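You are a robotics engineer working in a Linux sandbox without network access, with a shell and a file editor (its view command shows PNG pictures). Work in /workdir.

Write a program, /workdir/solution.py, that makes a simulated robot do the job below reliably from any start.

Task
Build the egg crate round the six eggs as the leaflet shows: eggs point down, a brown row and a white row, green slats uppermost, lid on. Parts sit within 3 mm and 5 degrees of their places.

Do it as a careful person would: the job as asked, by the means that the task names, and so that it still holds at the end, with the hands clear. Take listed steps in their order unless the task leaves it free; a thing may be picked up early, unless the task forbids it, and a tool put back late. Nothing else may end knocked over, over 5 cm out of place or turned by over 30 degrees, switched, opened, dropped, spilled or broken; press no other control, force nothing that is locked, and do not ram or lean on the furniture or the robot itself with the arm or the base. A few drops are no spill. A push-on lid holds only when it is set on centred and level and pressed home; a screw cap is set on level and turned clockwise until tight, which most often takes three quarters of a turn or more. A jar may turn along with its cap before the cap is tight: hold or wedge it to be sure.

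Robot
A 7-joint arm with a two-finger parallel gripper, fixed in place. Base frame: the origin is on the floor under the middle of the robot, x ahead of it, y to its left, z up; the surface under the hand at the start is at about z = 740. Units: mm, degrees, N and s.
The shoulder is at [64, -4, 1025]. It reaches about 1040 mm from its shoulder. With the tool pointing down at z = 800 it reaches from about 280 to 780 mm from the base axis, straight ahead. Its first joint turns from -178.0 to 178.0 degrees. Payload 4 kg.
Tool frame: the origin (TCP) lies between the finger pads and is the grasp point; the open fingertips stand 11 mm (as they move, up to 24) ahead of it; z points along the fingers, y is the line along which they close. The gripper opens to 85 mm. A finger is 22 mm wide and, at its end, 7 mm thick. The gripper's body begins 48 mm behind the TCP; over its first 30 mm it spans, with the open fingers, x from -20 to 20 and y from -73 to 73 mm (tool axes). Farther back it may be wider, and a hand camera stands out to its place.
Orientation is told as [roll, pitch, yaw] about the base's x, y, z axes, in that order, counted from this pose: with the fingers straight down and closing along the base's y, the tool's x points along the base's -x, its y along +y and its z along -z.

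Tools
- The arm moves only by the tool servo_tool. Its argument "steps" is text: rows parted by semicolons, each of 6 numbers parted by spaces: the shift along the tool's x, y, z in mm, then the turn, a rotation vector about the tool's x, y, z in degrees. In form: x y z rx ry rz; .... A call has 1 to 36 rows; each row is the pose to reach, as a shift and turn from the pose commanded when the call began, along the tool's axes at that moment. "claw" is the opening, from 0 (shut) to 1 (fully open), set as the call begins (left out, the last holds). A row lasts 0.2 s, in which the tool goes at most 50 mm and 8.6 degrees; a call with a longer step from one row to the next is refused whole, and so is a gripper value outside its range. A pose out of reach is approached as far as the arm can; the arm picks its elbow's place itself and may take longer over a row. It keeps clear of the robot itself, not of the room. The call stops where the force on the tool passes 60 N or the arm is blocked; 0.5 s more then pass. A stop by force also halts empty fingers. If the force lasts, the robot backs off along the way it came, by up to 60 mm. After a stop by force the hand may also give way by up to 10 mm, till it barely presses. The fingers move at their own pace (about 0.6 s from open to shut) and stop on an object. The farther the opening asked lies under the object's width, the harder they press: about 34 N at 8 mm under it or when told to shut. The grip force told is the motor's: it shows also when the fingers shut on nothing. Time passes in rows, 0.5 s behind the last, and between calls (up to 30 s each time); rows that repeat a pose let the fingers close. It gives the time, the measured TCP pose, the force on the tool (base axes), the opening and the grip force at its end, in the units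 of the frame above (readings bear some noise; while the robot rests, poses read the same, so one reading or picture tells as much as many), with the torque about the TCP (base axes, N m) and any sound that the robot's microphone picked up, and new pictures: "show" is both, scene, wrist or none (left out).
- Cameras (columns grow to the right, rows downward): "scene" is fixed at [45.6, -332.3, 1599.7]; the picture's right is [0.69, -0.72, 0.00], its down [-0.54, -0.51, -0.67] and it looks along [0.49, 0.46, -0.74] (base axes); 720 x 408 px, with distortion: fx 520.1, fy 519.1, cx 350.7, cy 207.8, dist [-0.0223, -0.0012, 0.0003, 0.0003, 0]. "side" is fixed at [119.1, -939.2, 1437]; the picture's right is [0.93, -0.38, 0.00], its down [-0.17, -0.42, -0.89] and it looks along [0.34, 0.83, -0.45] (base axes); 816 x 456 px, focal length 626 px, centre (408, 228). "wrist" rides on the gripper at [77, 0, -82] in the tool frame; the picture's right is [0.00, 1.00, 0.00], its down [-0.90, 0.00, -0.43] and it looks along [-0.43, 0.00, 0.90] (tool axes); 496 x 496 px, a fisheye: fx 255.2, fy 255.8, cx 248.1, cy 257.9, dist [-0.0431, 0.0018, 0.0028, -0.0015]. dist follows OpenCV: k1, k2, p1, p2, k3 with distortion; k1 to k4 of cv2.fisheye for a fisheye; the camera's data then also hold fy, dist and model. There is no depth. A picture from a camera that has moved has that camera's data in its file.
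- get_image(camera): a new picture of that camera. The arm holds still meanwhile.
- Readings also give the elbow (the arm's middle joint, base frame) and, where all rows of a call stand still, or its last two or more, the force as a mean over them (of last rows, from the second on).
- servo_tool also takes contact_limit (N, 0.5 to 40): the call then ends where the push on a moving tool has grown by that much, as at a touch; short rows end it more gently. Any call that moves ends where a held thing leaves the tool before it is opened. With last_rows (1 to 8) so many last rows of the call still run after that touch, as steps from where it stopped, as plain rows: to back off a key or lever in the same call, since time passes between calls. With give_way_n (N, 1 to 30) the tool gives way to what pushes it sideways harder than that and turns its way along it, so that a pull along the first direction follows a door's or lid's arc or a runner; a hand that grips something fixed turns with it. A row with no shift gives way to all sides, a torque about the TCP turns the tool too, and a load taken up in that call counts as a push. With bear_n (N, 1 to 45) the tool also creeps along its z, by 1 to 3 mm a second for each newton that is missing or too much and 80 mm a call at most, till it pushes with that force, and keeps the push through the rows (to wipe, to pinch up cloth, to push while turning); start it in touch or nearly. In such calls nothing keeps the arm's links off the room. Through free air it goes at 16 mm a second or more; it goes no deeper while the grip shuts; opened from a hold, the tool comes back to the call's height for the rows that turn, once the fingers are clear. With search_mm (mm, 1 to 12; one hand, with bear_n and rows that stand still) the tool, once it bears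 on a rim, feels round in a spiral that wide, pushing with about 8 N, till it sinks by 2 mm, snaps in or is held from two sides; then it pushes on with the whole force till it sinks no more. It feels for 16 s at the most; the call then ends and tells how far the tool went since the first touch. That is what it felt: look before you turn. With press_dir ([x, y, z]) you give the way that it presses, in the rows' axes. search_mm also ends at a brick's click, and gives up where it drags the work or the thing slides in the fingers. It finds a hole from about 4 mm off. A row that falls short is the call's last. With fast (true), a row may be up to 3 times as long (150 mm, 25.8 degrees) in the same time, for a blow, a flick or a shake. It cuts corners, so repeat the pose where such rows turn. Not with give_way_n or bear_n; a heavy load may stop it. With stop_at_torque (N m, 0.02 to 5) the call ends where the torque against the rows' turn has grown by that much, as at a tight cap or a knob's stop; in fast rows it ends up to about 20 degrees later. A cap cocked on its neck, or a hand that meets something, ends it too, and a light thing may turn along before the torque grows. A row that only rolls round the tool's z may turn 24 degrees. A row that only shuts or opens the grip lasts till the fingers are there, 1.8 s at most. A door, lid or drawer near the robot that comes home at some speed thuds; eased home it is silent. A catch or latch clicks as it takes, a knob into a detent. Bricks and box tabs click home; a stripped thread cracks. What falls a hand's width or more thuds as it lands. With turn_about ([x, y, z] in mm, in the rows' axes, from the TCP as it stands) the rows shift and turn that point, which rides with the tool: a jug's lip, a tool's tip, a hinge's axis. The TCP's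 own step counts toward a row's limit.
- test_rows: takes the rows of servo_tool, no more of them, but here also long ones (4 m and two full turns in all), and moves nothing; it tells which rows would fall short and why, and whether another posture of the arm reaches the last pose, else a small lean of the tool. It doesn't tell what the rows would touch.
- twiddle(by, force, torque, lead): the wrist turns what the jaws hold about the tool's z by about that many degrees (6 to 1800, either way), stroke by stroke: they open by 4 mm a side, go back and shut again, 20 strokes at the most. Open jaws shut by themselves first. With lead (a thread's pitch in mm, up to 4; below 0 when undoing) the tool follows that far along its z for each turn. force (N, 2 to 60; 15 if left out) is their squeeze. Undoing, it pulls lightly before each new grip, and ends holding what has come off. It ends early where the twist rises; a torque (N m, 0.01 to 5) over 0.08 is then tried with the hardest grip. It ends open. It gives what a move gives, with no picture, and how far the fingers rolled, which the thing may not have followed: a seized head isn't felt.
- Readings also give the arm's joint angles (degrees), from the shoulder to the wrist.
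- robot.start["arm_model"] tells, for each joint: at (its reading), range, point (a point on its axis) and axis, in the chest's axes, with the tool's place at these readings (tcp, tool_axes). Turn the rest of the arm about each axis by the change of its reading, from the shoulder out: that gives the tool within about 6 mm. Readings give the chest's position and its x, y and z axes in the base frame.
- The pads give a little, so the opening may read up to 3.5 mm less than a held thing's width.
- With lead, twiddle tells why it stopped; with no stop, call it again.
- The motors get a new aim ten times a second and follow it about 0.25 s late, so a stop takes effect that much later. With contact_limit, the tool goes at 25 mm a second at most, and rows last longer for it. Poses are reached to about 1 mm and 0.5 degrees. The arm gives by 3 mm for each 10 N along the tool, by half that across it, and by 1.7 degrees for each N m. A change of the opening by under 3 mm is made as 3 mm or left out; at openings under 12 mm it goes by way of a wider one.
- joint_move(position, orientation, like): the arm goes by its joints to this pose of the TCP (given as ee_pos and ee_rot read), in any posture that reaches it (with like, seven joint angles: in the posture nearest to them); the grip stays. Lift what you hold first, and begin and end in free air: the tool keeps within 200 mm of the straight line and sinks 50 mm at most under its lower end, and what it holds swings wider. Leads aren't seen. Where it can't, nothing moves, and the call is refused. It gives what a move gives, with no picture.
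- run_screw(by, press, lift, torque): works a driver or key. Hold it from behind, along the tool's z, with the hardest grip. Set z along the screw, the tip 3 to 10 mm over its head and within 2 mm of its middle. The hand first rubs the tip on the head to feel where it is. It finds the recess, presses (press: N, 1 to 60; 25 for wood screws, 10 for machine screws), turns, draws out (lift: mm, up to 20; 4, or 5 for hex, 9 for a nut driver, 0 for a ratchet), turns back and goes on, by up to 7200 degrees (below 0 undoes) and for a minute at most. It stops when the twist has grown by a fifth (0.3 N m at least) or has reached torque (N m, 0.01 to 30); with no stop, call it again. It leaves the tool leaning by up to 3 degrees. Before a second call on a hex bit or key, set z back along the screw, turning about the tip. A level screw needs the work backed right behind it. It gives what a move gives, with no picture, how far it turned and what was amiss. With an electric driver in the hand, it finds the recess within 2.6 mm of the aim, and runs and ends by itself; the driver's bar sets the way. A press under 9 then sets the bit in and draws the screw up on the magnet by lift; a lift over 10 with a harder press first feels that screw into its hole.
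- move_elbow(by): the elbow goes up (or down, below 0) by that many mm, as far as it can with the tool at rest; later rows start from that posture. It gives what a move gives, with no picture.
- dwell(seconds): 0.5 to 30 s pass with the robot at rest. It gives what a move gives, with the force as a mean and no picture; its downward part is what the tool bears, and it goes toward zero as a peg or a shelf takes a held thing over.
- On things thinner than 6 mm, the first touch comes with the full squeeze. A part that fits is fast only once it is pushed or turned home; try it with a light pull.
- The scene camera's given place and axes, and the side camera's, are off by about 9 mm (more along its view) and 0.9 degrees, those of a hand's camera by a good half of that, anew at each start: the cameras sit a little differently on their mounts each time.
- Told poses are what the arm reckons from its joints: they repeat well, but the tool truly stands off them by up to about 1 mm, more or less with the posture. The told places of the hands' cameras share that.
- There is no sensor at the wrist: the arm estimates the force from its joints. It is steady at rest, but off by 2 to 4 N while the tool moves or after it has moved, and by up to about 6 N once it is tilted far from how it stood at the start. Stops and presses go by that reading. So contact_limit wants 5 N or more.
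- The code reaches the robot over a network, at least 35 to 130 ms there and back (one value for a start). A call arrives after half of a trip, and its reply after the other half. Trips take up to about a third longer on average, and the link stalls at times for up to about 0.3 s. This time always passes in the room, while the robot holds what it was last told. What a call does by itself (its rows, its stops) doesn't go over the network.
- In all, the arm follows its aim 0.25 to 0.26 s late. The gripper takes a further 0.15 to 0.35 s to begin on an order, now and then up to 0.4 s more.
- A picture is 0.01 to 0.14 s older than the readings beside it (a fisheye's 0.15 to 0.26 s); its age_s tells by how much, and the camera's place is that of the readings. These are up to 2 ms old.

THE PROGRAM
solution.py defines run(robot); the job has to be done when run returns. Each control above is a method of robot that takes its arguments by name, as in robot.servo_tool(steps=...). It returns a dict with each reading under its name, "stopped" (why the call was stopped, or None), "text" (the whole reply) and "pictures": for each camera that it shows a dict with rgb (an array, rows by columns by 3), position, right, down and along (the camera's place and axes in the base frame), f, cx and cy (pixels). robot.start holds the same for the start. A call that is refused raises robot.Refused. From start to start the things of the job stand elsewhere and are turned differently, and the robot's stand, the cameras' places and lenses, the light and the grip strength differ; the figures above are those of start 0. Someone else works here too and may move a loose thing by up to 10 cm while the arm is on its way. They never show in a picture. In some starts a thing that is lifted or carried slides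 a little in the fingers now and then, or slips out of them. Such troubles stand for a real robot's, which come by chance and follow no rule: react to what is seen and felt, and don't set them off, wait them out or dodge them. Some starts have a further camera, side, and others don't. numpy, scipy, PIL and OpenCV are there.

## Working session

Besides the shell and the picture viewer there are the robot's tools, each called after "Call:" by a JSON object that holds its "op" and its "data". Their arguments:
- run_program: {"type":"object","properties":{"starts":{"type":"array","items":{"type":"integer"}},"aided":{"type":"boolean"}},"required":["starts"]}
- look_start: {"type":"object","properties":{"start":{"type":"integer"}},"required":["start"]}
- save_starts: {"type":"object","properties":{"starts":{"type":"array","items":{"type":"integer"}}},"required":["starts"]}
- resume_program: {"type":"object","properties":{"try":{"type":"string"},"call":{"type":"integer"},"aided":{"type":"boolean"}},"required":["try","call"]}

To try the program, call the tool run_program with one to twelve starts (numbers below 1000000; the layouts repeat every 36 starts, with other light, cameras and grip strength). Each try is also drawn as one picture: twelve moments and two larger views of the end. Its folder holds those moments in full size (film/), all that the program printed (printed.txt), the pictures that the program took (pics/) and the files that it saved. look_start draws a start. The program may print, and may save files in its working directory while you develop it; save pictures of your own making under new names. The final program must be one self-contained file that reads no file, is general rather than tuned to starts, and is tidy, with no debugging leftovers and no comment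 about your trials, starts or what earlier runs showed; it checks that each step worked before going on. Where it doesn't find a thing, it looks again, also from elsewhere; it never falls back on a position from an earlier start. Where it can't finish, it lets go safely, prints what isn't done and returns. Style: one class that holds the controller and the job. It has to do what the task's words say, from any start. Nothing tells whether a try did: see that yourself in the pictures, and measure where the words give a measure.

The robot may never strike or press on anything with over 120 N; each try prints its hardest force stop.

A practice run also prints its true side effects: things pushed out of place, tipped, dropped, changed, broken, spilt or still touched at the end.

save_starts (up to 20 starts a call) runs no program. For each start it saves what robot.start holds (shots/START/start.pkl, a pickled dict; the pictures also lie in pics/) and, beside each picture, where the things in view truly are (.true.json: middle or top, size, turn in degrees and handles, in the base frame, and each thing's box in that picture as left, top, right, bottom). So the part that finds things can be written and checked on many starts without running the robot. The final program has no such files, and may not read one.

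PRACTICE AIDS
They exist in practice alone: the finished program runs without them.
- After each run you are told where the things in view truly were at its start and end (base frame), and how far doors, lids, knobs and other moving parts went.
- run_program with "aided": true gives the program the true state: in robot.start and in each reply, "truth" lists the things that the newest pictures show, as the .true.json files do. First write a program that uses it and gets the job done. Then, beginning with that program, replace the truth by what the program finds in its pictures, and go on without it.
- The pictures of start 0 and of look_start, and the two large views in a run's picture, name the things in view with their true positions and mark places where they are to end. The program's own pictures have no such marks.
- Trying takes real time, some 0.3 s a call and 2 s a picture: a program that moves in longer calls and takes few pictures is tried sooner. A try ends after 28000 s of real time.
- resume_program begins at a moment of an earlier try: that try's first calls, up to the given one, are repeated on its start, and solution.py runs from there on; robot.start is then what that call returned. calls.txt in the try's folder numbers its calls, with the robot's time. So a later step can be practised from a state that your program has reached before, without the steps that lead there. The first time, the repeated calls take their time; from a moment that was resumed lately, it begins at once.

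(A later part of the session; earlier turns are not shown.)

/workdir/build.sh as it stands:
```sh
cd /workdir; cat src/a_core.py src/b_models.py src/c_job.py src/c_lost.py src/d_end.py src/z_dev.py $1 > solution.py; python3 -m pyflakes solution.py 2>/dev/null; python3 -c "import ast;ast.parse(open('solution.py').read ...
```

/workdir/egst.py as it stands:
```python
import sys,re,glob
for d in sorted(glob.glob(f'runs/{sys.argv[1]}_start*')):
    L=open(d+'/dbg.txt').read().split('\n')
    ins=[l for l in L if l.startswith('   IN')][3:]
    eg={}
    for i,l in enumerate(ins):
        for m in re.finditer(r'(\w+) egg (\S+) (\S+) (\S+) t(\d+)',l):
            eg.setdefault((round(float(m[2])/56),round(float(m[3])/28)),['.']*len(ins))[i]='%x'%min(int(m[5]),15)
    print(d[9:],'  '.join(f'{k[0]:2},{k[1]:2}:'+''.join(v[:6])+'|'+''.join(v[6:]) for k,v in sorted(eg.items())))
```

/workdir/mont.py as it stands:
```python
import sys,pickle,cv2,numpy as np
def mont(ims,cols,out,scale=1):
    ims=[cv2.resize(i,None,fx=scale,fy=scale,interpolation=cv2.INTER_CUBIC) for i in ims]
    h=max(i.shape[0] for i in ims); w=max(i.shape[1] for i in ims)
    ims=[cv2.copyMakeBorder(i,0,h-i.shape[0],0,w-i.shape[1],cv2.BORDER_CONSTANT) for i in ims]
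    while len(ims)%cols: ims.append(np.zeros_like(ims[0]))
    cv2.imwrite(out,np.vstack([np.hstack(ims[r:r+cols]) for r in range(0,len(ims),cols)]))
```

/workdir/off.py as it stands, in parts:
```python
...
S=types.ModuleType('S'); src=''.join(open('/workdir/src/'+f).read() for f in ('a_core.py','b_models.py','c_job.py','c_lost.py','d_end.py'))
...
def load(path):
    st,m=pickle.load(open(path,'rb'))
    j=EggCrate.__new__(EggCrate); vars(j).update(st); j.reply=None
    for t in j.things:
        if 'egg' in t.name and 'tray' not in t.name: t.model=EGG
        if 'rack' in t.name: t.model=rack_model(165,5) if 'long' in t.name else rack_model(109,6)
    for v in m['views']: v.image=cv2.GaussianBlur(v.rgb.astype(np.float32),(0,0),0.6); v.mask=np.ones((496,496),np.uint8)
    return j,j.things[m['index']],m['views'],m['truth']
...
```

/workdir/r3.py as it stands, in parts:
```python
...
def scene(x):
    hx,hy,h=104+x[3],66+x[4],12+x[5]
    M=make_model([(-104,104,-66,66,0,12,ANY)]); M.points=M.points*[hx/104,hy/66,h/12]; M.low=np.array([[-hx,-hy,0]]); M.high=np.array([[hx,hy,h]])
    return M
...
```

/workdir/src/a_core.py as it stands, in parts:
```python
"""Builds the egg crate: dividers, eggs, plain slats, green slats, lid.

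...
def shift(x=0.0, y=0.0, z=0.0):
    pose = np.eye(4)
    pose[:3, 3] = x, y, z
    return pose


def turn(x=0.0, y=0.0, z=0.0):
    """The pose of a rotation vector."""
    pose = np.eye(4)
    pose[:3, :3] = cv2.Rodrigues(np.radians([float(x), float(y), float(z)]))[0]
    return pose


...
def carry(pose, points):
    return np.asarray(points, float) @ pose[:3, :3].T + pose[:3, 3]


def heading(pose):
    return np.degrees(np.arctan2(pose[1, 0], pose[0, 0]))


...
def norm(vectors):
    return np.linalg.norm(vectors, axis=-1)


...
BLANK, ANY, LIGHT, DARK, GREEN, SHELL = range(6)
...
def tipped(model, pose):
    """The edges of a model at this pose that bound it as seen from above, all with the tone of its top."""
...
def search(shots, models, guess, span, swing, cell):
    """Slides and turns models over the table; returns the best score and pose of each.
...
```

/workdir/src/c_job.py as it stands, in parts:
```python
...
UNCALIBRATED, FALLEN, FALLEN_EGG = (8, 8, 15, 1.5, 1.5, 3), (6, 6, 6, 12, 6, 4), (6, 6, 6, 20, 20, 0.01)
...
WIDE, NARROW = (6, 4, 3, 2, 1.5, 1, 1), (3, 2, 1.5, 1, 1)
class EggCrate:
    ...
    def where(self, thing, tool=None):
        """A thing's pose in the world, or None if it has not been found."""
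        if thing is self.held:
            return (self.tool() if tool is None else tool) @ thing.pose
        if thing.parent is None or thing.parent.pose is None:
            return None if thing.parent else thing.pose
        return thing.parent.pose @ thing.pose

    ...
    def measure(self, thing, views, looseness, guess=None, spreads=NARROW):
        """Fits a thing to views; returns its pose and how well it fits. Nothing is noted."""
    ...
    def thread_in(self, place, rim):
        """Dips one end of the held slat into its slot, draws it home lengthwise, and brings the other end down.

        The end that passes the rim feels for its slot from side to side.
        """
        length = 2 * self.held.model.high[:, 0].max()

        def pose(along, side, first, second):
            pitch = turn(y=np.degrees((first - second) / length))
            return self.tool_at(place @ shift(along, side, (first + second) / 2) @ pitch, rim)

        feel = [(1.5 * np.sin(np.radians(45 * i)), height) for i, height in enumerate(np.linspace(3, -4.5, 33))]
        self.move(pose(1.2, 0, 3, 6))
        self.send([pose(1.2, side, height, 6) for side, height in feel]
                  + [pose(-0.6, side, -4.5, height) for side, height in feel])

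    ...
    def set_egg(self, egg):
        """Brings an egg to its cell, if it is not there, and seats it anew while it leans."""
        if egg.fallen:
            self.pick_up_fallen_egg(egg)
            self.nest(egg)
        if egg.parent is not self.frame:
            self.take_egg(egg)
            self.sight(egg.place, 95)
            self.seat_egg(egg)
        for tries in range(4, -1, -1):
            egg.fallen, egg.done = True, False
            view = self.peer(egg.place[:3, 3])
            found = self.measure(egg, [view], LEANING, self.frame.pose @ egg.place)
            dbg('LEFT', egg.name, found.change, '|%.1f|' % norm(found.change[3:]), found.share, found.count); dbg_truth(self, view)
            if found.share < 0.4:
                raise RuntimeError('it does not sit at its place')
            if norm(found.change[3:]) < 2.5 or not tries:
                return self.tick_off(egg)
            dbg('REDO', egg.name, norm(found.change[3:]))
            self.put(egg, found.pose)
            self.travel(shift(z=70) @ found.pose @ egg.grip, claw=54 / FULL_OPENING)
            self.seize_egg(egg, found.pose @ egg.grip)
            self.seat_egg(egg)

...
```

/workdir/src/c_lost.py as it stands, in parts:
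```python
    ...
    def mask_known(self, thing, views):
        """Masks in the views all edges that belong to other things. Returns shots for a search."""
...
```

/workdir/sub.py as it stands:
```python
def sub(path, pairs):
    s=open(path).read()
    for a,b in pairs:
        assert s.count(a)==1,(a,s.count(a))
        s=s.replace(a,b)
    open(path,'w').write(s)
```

```bash
cd /workdir && grep -hE 'TRIAL|TROUBLE|LEFT|REDO' runs/021_start*/dbg.txt | sed 's/F \[.*\] tilt/tilt/; s/ plain slat//; s/\[ *-*0\. *-*0\. /[/' | cut -c1-130; python3 egst.py 021
```

```text
LEFT long divider [ 0.43  0.01  1.06  0.02 -0.12 -0.07] 0.74 214
TROUBLE cross divider it has slipped out of the fingers 141.0 [705.2, 23.2, 831.7]
TROUBLE 'it is not to be seen'
LEFT long divider [-0.34  0.26 -1.51  0.01 -0.2  -0.03] 0.8 182
LEFT cross divider [ 0.11 -0.5  -0.27  0.01  0.1  -0.07] 0.92 132
LEFT cross divider [-0.19  0.23 -1.29 -0.01 -0.09  0.09] 0.97 132
LEFT brown egg [   0.07 -0.48 -3.6  -0.  ] |3.6| 0.87 60
REDO brown egg 3.63
LEFT brown egg [   0.01  0.66 -0.9  -0.  ] |1.1| 0.83 60
LEFT brown egg [   0.09  0.06 -1.15 -0.  ] |1.2| 0.92 60
LEFT brown egg [  -0.02 -0.07  0.74  0.  ] |0.7| 0.82 60
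LEFT white egg [   0.21 -1.06 -0.15 -0.  ] |1.1| 0.86 60
LEFT white egg [   0.22  0.5   0.34 -0.  ] |0.6| 0.92 60
LEFT white egg [   0.22  0.86  1.8  -0.  ] |2.0| 0.87 60
LEFT brown egg [   0.05  0.7  -1.14 -0.  ] |1.3| 0.95 60
LEFT brown egg [   0.02  0.13  0.58 -0.  ] |0.6| 0.92 60
LEFT brown egg [   0.01 -0.31  0.77 -0.  ] |0.8| 0.75 60
LEFT white egg [   0.13 -0.28 -1.79 -0.  ] |1.8| 0.65 60
LEFT white egg [   0.22  1.    0.64 -0.  ] |1.2| 0.92 60
LEFT white egg [   0.21  1.14  1.92 -0.  ] |2.2| 0.87 60
TRIAL long [ 0. 60.] [-0.] tilt 0 lag -1.1 frame [-1.19 -0.47  0.31] 
TRIAL long [ 0. 60.] [ 0.18  0.25 -0.16] tilt 0 lag -0.2 frame [-0.96  0.41  0.13] 
TRIAL long [ 0. 60.] [0.65 0.36 0.29] tilt 1 lag -0.2 frame [-0.4   0.03  0.23] 
TRIAL long [ 0. 60.] [-0.82 -0.21 -0.01] tilt 2 lag 0.2 frame [-1.28 -0.44  0.37] BAD
TRIAL long [ 0. 60.] [-0.22 -0.72  0.26] tilt 0 lag 0.1 frame [-0.96 -0.64  0.51] 
TRIAL long [ 0. 60.] [ 0.45 -0.7  -0.2 ] tilt 1 lag 0.4 frame [-0.32 -0.54 -0.02] 
TRIAL long [ 0. 60.] [-0.71  0.29 -0.29] tilt 1 lag 0.1 frame [-1.26 -0.05  0.13] 
TRIAL long [ 0. 60.] [-0.08  0.73 -0.01] tilt 1 lag -0.5 frame [-0.71 -0.04  0.23] 
LEFT long [ 0.36  0.26 -0.68  0.09 -0.18 -0.06] 0.92 185
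TRIAL long [  0. -60.] [ 0.] tilt 0 lag 0.0 frame [ 0.09 -0.24 -0.05] 
TRIAL long [  0. -60.] [-0.23  0.12 -0.07] tilt 0 lag -0.0 frame [-0.29  0.54 -0.01] 
TRIAL long [  0. -60.] [-0.52 -0.17  0.15] tilt 0 lag 0.0 frame [-0.4  -0.28  0.05] 
TRIAL long [  0. -60.] [-0.37  0.1   0.01] tilt 0 lag -0.2 frame [-0.28  0.08 -0.05] 
TRIAL long [  0. -60.] [-0.03  0.61  0.1 ] tilt 1 lag 0.5 frame [-0.14  0.46  0.1 ] 
TRIAL long [  0. -60.] [-0.17 -0.51 -0.07] tilt 1 lag -0.4 frame [-0.35 -0.27  0.08] 
TRIAL long [  0. -60.] [ 0.48  0.27 -0.21] tilt 1 lag -0.3 frame [0.24 0.48 0.11] 
TRIAL long [  0. -60.] [-0.53  0.59 -0.03] tilt 2 lag -0.3 frame [-0.64  0.55  0.01] BAD
LEFT long [ 0.23 -0.84  0.43 -0.02 -0.17 -0.05] 0.93 184
TRIAL short [-88.   0.] [0.] tilt 0 lag -1.0 frame [ 0.09  0.51 -0.09] 
TRIAL short [-88.   0.] [ 0.64 -0.28 -0.1 ] tilt 0 lag -0.1 frame [-0.17 -0.4   0.19] 
TRIAL short [-88.   0.] [0.74 0.59 0.06] tilt 0 lag -0.3 frame [0.37 0.01 0.03] 
TRIAL short [-88.   0.] [-0.51  0.75 -0.09] tilt 1 lag -0.3 frame [ 0.63  0.72 -0.25] 
TRIAL short [-88.   0.] [ 0.42  0.73 -0.1 ] tilt 1 lag 0.2 frame [ 0.7   0.05 -0.26] 
TRIAL short [-88.   0.] [0.77 0.63 0.02] tilt 1 lag -0.4 frame [0.77 0.22 0.05] 
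TRIAL short [-88.   0.] [ 0.58  0.15 -0.24] tilt 0 lag -0.3 frame [ 0.25  0.01 -0.05] 
TRIAL short [-88.   0.] [-0.71 -0.12  0.17] tilt 0 lag -0.7 frame [-0.29  0.9  -0.39] 
LEFT short [ 0.04 -0.4  -0.49 -0.05  0.13  0.02] 0.94 131
LEFT long divider [-0.36  0.9  -1.41 -0.02 -0.16 -0.06] 0.78 221
LEFT cross divider [-0.02 -0.42 -0.65 -0.    0.31 -0.01] 0.8 132
LEFT cross divider [ 0.15  0.39 -2.12  0.01  0.14  0.11] 0.87 129
LEFT brown egg [  -0.01 -0.37  0.8   0.  ] |0.9| 0.9 60
LEFT brown egg [   0.05  0.71  0.35 -0.  ] |0.8| 0.87 60
LEFT brown egg [  -0.06 -0.12 -0.11  0.  ] |0.2| 0.88 60
LEFT white egg [   0.12 -0.75  0.08 -0.  ] |0.8| 0.82 60
LEFT white egg [  -0.04  1.18  0.23  0.  ] |1.2| 0.74 60
LEFT white egg [   0.06  1.32  0.26 -0.  ] |1.3| 0.81 60
LEFT brown egg [  -0.04 -0.04  0.05  0.  ] |0.1| 0.88 60
LEFT brown egg [   0.04  0.73  0.74 -0.  ] |1.0| 0.88 60
LEFT brown egg [   0.12 -0.35  0.48 -0.  ] |0.6| 0.8 60
LEFT white egg [  -0.01 -0.11 -1.19  0.  ] |1.2| 0.73 60
LEFT white egg [   0.05  1.47  0.53 -0.  ] |1.6| 0.83 60
LEFT white egg [   0.08  1.68 -0.08 -0.  ] |1.7| 0.74 60
TRIAL long [ 0. 60.] [-0.] tilt 0 lag 0.1 frame [-0.62 -0.49  0.17] 
TRIAL long [ 0. 60.] [-0.7  -0.12  0.08] tilt 0 lag -0.4 frame [-0.84 -0.46  0.36] 
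TRIAL long [ 0. 60.] [-0.85 -0.71 -0.03] tilt 9 lag 1.1 frame [-1.41 -0.25  0.62] BAD
TRIAL long [ 0. 60.] [ 0.9   0.16 -0.24] tilt 0 lag 0.1 frame [ 0.02 -0.36 -0.09] 
TRIAL long [ 0. 60.] [-0.46 -0.07  0.1 ] tilt 0 lag 0.1 frame [-1.22 -0.32  0.24] 
TRIAL long [ 0. 60.] [0.25 0.04 0.21] tilt 1 lag 0.2 frame [-0.44 -0.71  0.26] 
TRIAL long [ 0. 60.] [-0.36  0.59  0.2 ] tilt 1 lag 0.1 frame [-0.78  0.03  0.28] 
TRIAL long [ 0. 60.] [-0.6  -0.59  0.13] tilt 1 lag 0.0 frame [-0.8  -0.99  0.29] 
LEFT long [ 0.16  0.34 -0.51  0.1  -0.31  0.12] 0.92 196
TRIAL long [  0. -60.] [0.] tilt 0 lag -0.6 frame [-1.28 -0.58 -0.13] 
TRIAL long [  0. -60.] [-0.48 -0.15  0.01] tilt 0 lag -0.4 frame [-1.39 -0.2  -0.22] 
TRIAL long [  0. -60.] [ 0.67  0.65 -0.01] tilt 0 lag -0.6 frame [-0.5   0.47 -0.15] 
TRIAL long [  0. -60.] [-0.66 -0.23 -0.25] tilt 0 lag -0.5 frame [-1.58 -0.8  -0.48] 
TRIAL long [  0. -60.] [ 0.38 -0.75  0.02] tilt 0 lag -0.7 frame [-0.94 -0.85  0.11] 
TRIAL long [  0. -60.] [ 0.48  0.29 -0.19] tilt 0 lag -0.3 frame [-0.56  0.22 -0.28] 
TRIAL long [  0. -60.] [-0.43  0.26  0.29] tilt 0 lag -0.8 frame [-1.65 -0.54 -0.11] 
TRIAL long [  0. -60.] [-0.6   0.42 -0.01] tilt 1 lag -0.1 frame [-1.21  0.49 -0.33] 
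LEFT long [ 0.06 -0.27 -0.37 -0.09 -0.14 -0.05] 0.87 188
TRIAL short [-88.   0.] [-0.] tilt 0 lag -0.7 frame [ 0.15  0.19 -0.21] 
TRIAL short [-88.   0.] [-0.16  0.12 -0.24] tilt 0 lag -0.4 frame [ 0.14  0.47 -0.33] 
TRIAL short [-88.   0.] [0.26 0.75 0.29] tilt 0 lag -0.1 frame [0.81 0.47 0.  ] 
TRIAL short [-88.   0.] [-0.52 -0.26 -0.27] tilt 0 lag 0.3 frame [ 0.26  1.09 -0.4 ] 
TRIAL short [-88.   0.] [-0.42 -0.58 -0.04] tilt 0 lag 0.2 frame [-0.32  0.83 -0.37] 
TRIAL short [-88.   0.] [ 0.89 -0.16 -0.2 ] tilt 0 lag 0.2 frame [-0.2   0.15 -0.18] 
TRIAL short [-88.   0.] [ 0.78 -0.27  0.06] tilt 0 lag 0.0 frame [-0.27 -0.18  0.13] 
TRIAL short [-88.   0.] [ 0.51 -0.53 -0.12] tilt 0 lag -0.2 frame [-0.05 -0.36 -0.03] 
LEFT short [ 0.21 -0.59 -0.25 -0.06 -0.22 -0.14] 0.97 131
start45 
start47 -1,-1:411111|1111111000   0,-1:..0000|0000000000   1,-1:...000|0000000000   1, 1:......|2222222777
start56 -1,-1:000000|000000000  -1, 1:...000|000000000   0,-1:.00000|000000000   1,-1:..0000|000000000
```

```bash
cd /workdir && python3 - <<'E'
from sub import sub
sub('src/c_job.py',[("pose(-0.6, side, -4.5, height)","pose(-0.2, side, -4.5, height)"),
("        for tries in range(4, -1, -1):\n            egg.fallen","        for most in (1.9, 2.2, 2.5, 3, 90):\n            egg.fallen"),
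("if norm(found.change[3:]) < 2.5 or not tries:","if norm(found.change[3:]) < most:")])
import cv2,glob,numpy as np
from mont import mont
fs=sorted(glob.glob('shots/*/pics/*scene.png'),key=lambda f:int(f.split('/')[1]))
print(len(fs),[f.split('/')[1] for f in fs])
mont([cv2.resize(cv2.imread(f),None,fx=.66,fy=.66,interpolation=cv2.INTER_AREA) for f in fs[:12]],4,'v/m.png')
E
```

```text
24 ['0', '1', '2', '3', '4', '5', '6', '7', '8', '9', '10', '11', '12', '13', '14', '15', '16', '17', '18', '19', '20', '21', '22', '23']
```

View /workdir/v/m.png

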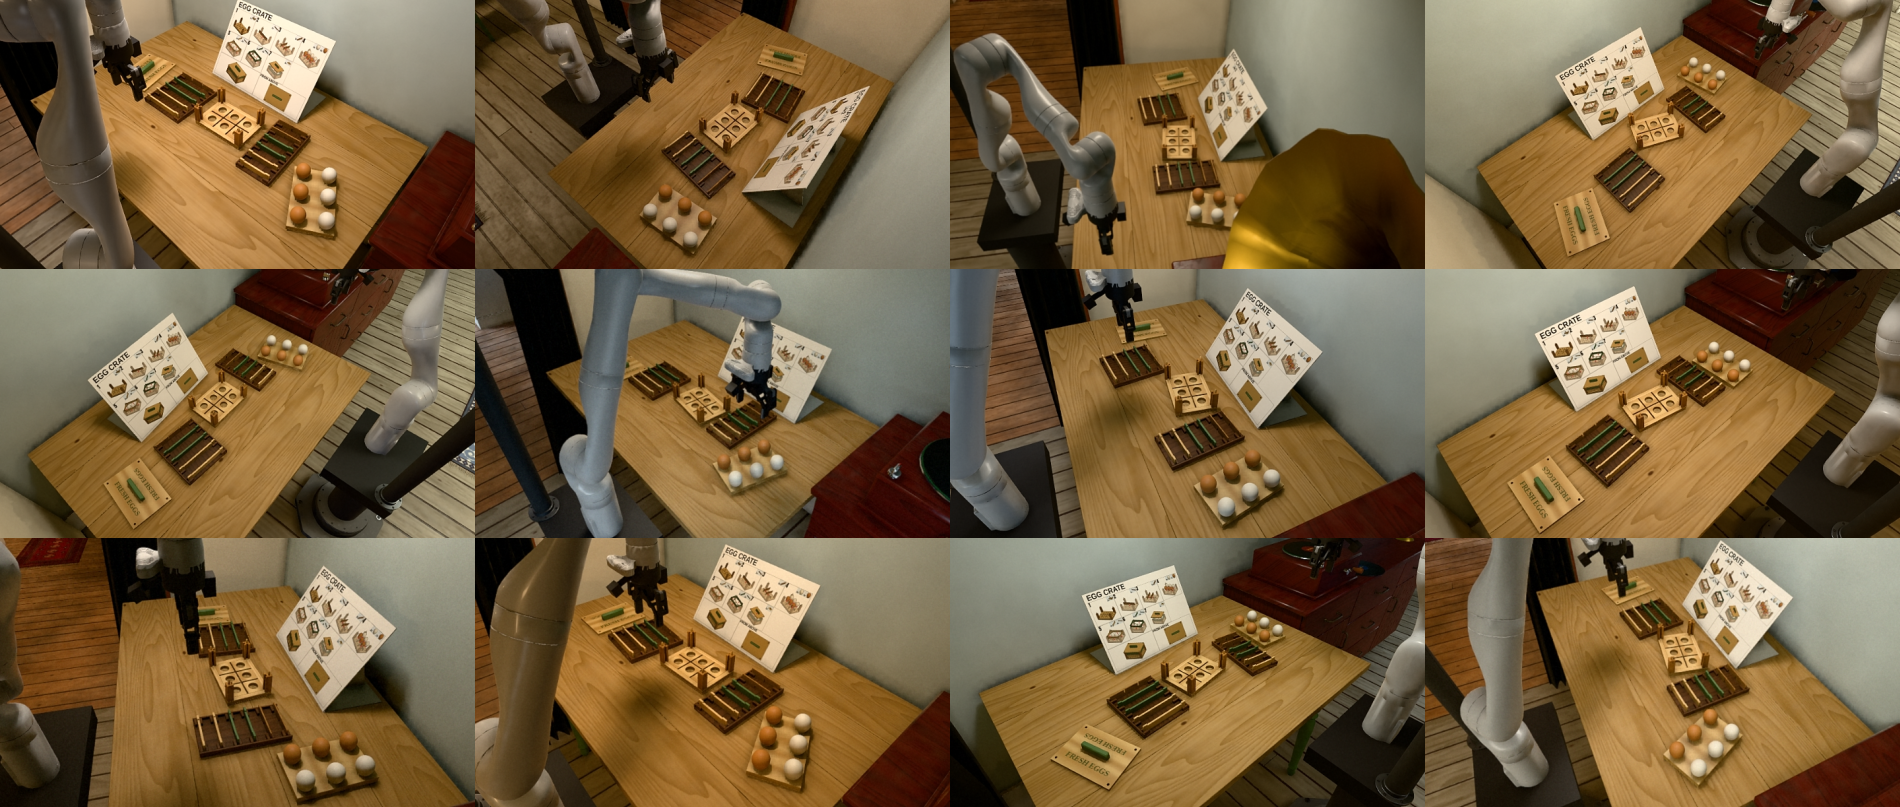

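```bash
cd /workdir && python3 - <<'E'
import json,glob,numpy as np
def ray(i,px):
    c=json.load(open([f for f in glob.glob(f'shots/{i}/pics/*scene.json')][0]))
    c=c.get('camera',c)
    d=np.array(c['right'])*(px[0]-c['cx'])/c['f']+np.array(c['down'])*(px[1]-c['cy'])/c['f']+c['along']
    return np.array(c['position']),d/np.linalg.norm(d)
def m(i,x,y): return ((x-475*(i%4))/.66,(y-269*(i//4))/.66)
obs={'TL':{0:(237,0),3:(1555,72),4:(88,381),7:(1536,323),10:(1083,590),8:(322,566)},
'TR':{0:(335,41),3:(1640,27),4:(173,313),7:(1646,287),10:(1175,566),8:(396,626)},
'BL':{0:(213,66),3:(1591,138),4:(143,441),7:(1575,411),10:(1115,673),8:(276,639)},
'BR':{0:(302,122),3:(1661,85),4:(206,368),7:(1661,371),10:(1191,641),8:(336,707)}}
for k,o in obs.items():
    A=0;b=0;R=[ray(i,m(i,*p)) for i,p in o.items()]
    for p,d in R: P=np.eye(3)-np.outer(d,d); A=A+P; b=b+P@p
    x=np.linalg.solve(A,b); print(k,x.round(),[round(np.linalg.norm(np.cross(x-p,d))) for p,d in R],[(p+d*(740-p[2])/d[2])[:2].round().tolist() for p,d in R] if k[0]=='B' else '')
E
```

```text
TL [ 947.  478. 1004.] [14, 9, 102, 56, 41, 32] 
TR [950.  60. 998.] [23, 6, 79, 58, 31, 34] 
BL [806. 480. 736.] [44, 8, 81, 27, 39, 41] [[847.0, 535.0], [812.0, 477.0], [743.0, 551.0], [825.0, 456.0], [798.0, 441.0], [810.0, 413.0]]
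BR [838.  60. 712.] [27, 18, 36, 49, 27, 46] [[834.0, 74.0], [826.0, 57.0], [824.0, 117.0], [758.0, 86.0], [774.0, 84.0], [872.0, 38.0]]
```

```bash
cd /workdir && ls runs/*/drop*.pkl | tr '\n' ' '; cat > u5.py <<'E'
from off import *
ims=[]
for p in ('runs/017_start52/drop1.pkl',)+tuple(sorted(glob.glob('runs/015_start9/drop*.pkl'))):
    j,th,views,tr=load(p)
    if 'start9' in p and 'egg' not in th.name: continue
    print(p,th.name,j.where(th)[:3,3],getattr(th,'colour',0))
    ims+=[np.ascontiguousarray(v.rgb[...,::-1]) for v in views]
mont(ims,3,'v/m.png')
E
python3 u5.py
```

```text
runs/015_start11/drop0.pkl runs/015_start11/drop1.pkl runs/015_start11/drop2.pkl runs/015_start11/drop3.pkl runs/015_start11/drop4.pkl runs/015_start11/drop5.pkl runs/015_start15/drop0.pkl runs/015_start15/drop1.pkl runs/015_start15/drop2.pkl runs/015_start15/drop3.pkl runs/015_start9/drop0.pkl runs/015_start9/drop1.pkl runs/015_start9/drop2.pkl runs/015_start9/drop3.pkl runs/017_start47/drop1.pkl runs/017_start52/drop1.pkl runs/017_start55/drop1.pkl runs/017_start52/drop1.pkl long divider [360.1 299.8 739.5] 0
runs/015_start9/drop2.pkl brown egg [640.  -69.  785.2] [225. 145.  75.]
```

View /workdir/v/m.png

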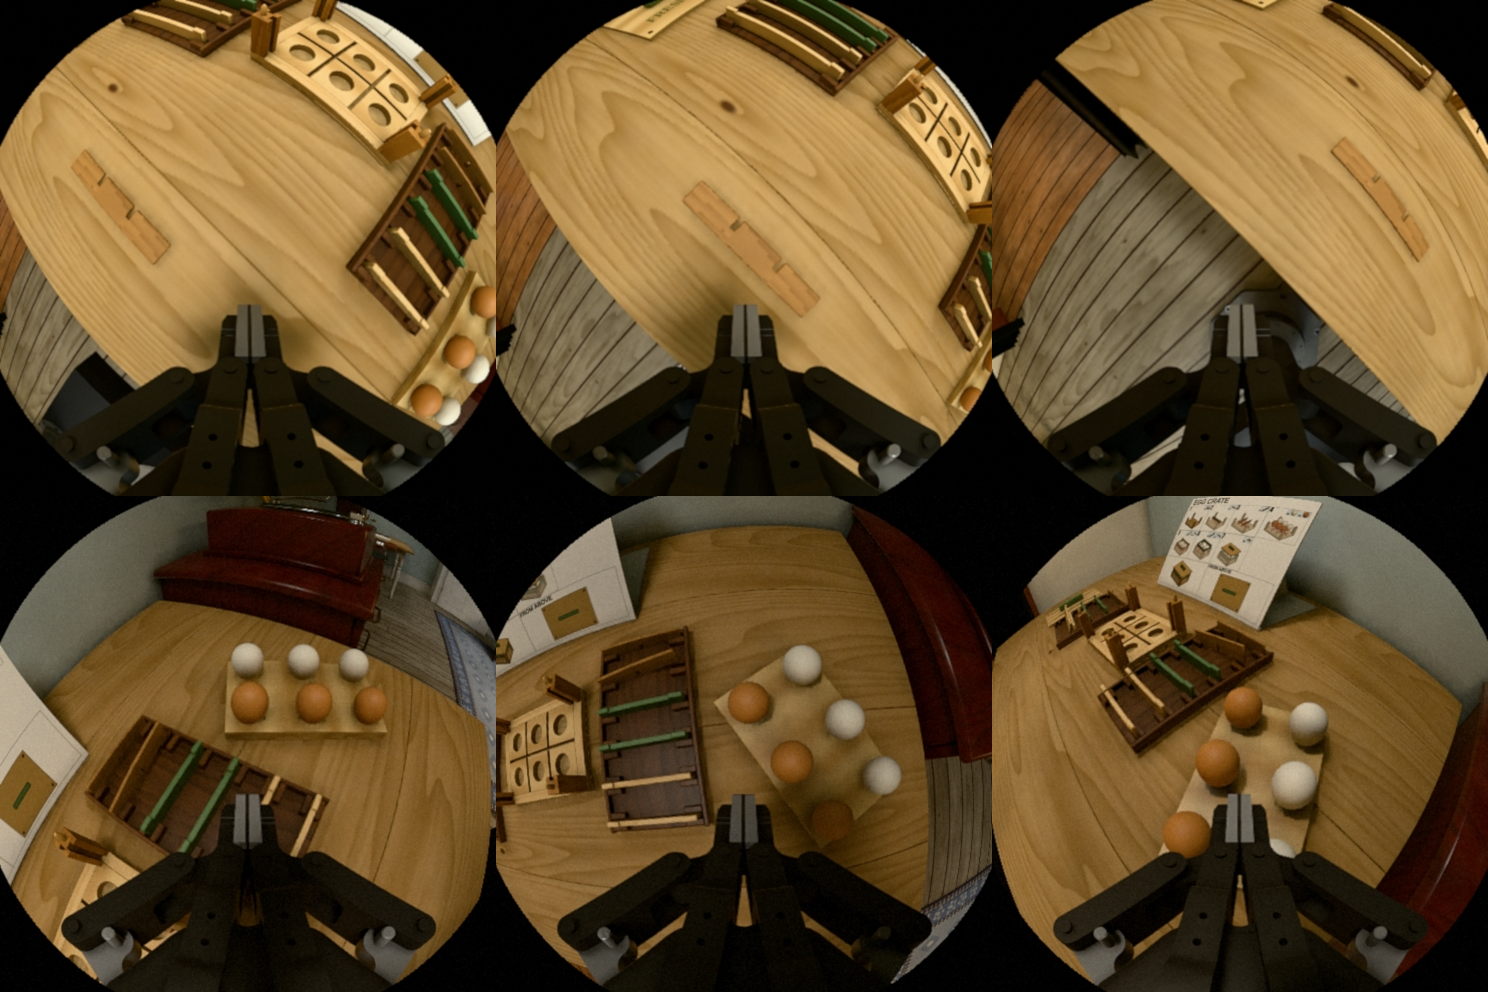

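```bash
cd /workdir && cat > e3.py <<'E'
from off import *
import off
j,th,views,tr=load('runs/017_start52/drop1.pkl')
t=[t for t in tr if 'long div' in t['name']][0]; print(t)
shots=j.mask_known(th,views)
spot=j.where(th)[:3,3]
flat=shift(z=2)@turn(x=90)@shift(z=-14)
for tone in (LIGHT,DARK,ANY,SHELL):
    m=tipped(th.model,flat); m.tone[:]=tone
    f=search(shots,[m,m],shift(*spot[:2],j.table),110,90,3)[0]
    print(tone,f.score,f.pose[:3,3],heading(f.pose))
pose=f.pose@flat
for name,fn in (('any',S.unsigned),('shell',lambda m:Record(**{**vars(m),'tone':np.full(len(m.tone),SHELL)}))):
    S.unsigned=fn
    for flip in (0,180):
        for off_ in ((0,0),(40,0),(0,60),(60,-40)):
            g=shift(*off_)@pose@shift(z=14)@turn(x=flip)@shift(z=-14)
            r=j.measure(th,views,FALLEN,g,WIDE); r=j.measure(th,views,FALLEN,r.pose,NARROW)
            print(name,flip,off_,'%.2f/%d'%(r.share,r.count),carry(r.pose,[0,0,14]),r.pose[2,:3]*57)
E
python3 e3.py
```

```text
{'name': 'long divider', 'centre': [373.0, 301.0, 742.0], 'size': [166.0, 4.0, 28.0], 'yaw': -89.0, 'tilt': 90, 'foot_top_z': [740.0, 744.0]}
2 0.13653253 [411.1 296.8 739.5] -88.8307270729331
3 0.2160332 [372.1 299.8 739.5] -88.8307270729331
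1 0.22227389 [372.1 299.8 739.5] 88.8307270729331
5 0.3983184 [372.1 299.8 739.5] 88.8307270729331
any 0 (0, 0) 0.57/1016 [373.8 300.5 740.6] [-0.  56.8 -4.3]
any 0 (40, 0) 0.27/1011 [415.2 301.2 736.1] [ 0.  57.  -1.2]
any 0 (0, 60) 0.36/1002 [373.6 357.7 740.7] [ 0.  56.9 -3.7]
any 0 (60, -40) 0.10/1005 [432.5 256.8 750.3] [ 1.6 57.  -0.8]
any 180 (0, 0) 0.52/1018 [373.8 300.5 740.5] [  0.  -56.8   4.7]
any 180 (40, 0) 0.28/1016 [415.2 299.4 736.1] [ -0.  -57.    1.2]
any 180 (0, 60) 0.35/1006 [373.6 357.9 740.6] [ -0.  -56.9   4. ]
any 180 (60, -40) 0.10/1016 [432.2 261.1 749.3] [  1.6 -56.7   5.5]
shell 0 (0, 0) 0.70/1016 [373.6 300.4 740.9] [-0.  56.9 -4. ]
shell 0 (40, 0) 0.21/995 [414.8 300.6 728.8] [-6.7 56.6 -1.2]
shell 0 (0, 60) 0.43/1002 [373.5 357.6 740.8] [-0.2 56.9 -4. ]
shell 0 (60, -40) 0.09/928 [432.4 257.6 750. ] [ 1.5 56.9 -1.9]
shell 180 (0, 0) 0.64/1019 [373.6 300.3 740.9] [  0.  -56.8   4.3]
shell 180 (40, 0) 0.34/1008 [418.3 296.6 721.3] [ -0.9 -48.4 -30.2]
shell 180 (0, 60) 0.41/1006 [373.5 357.5 740.7] [ -0.3 -56.8   4.2]
shell 180 (60, -40) 0.09/1016 [432.2 260.8 749.2] [  1.5 -56.7   5.8]
```

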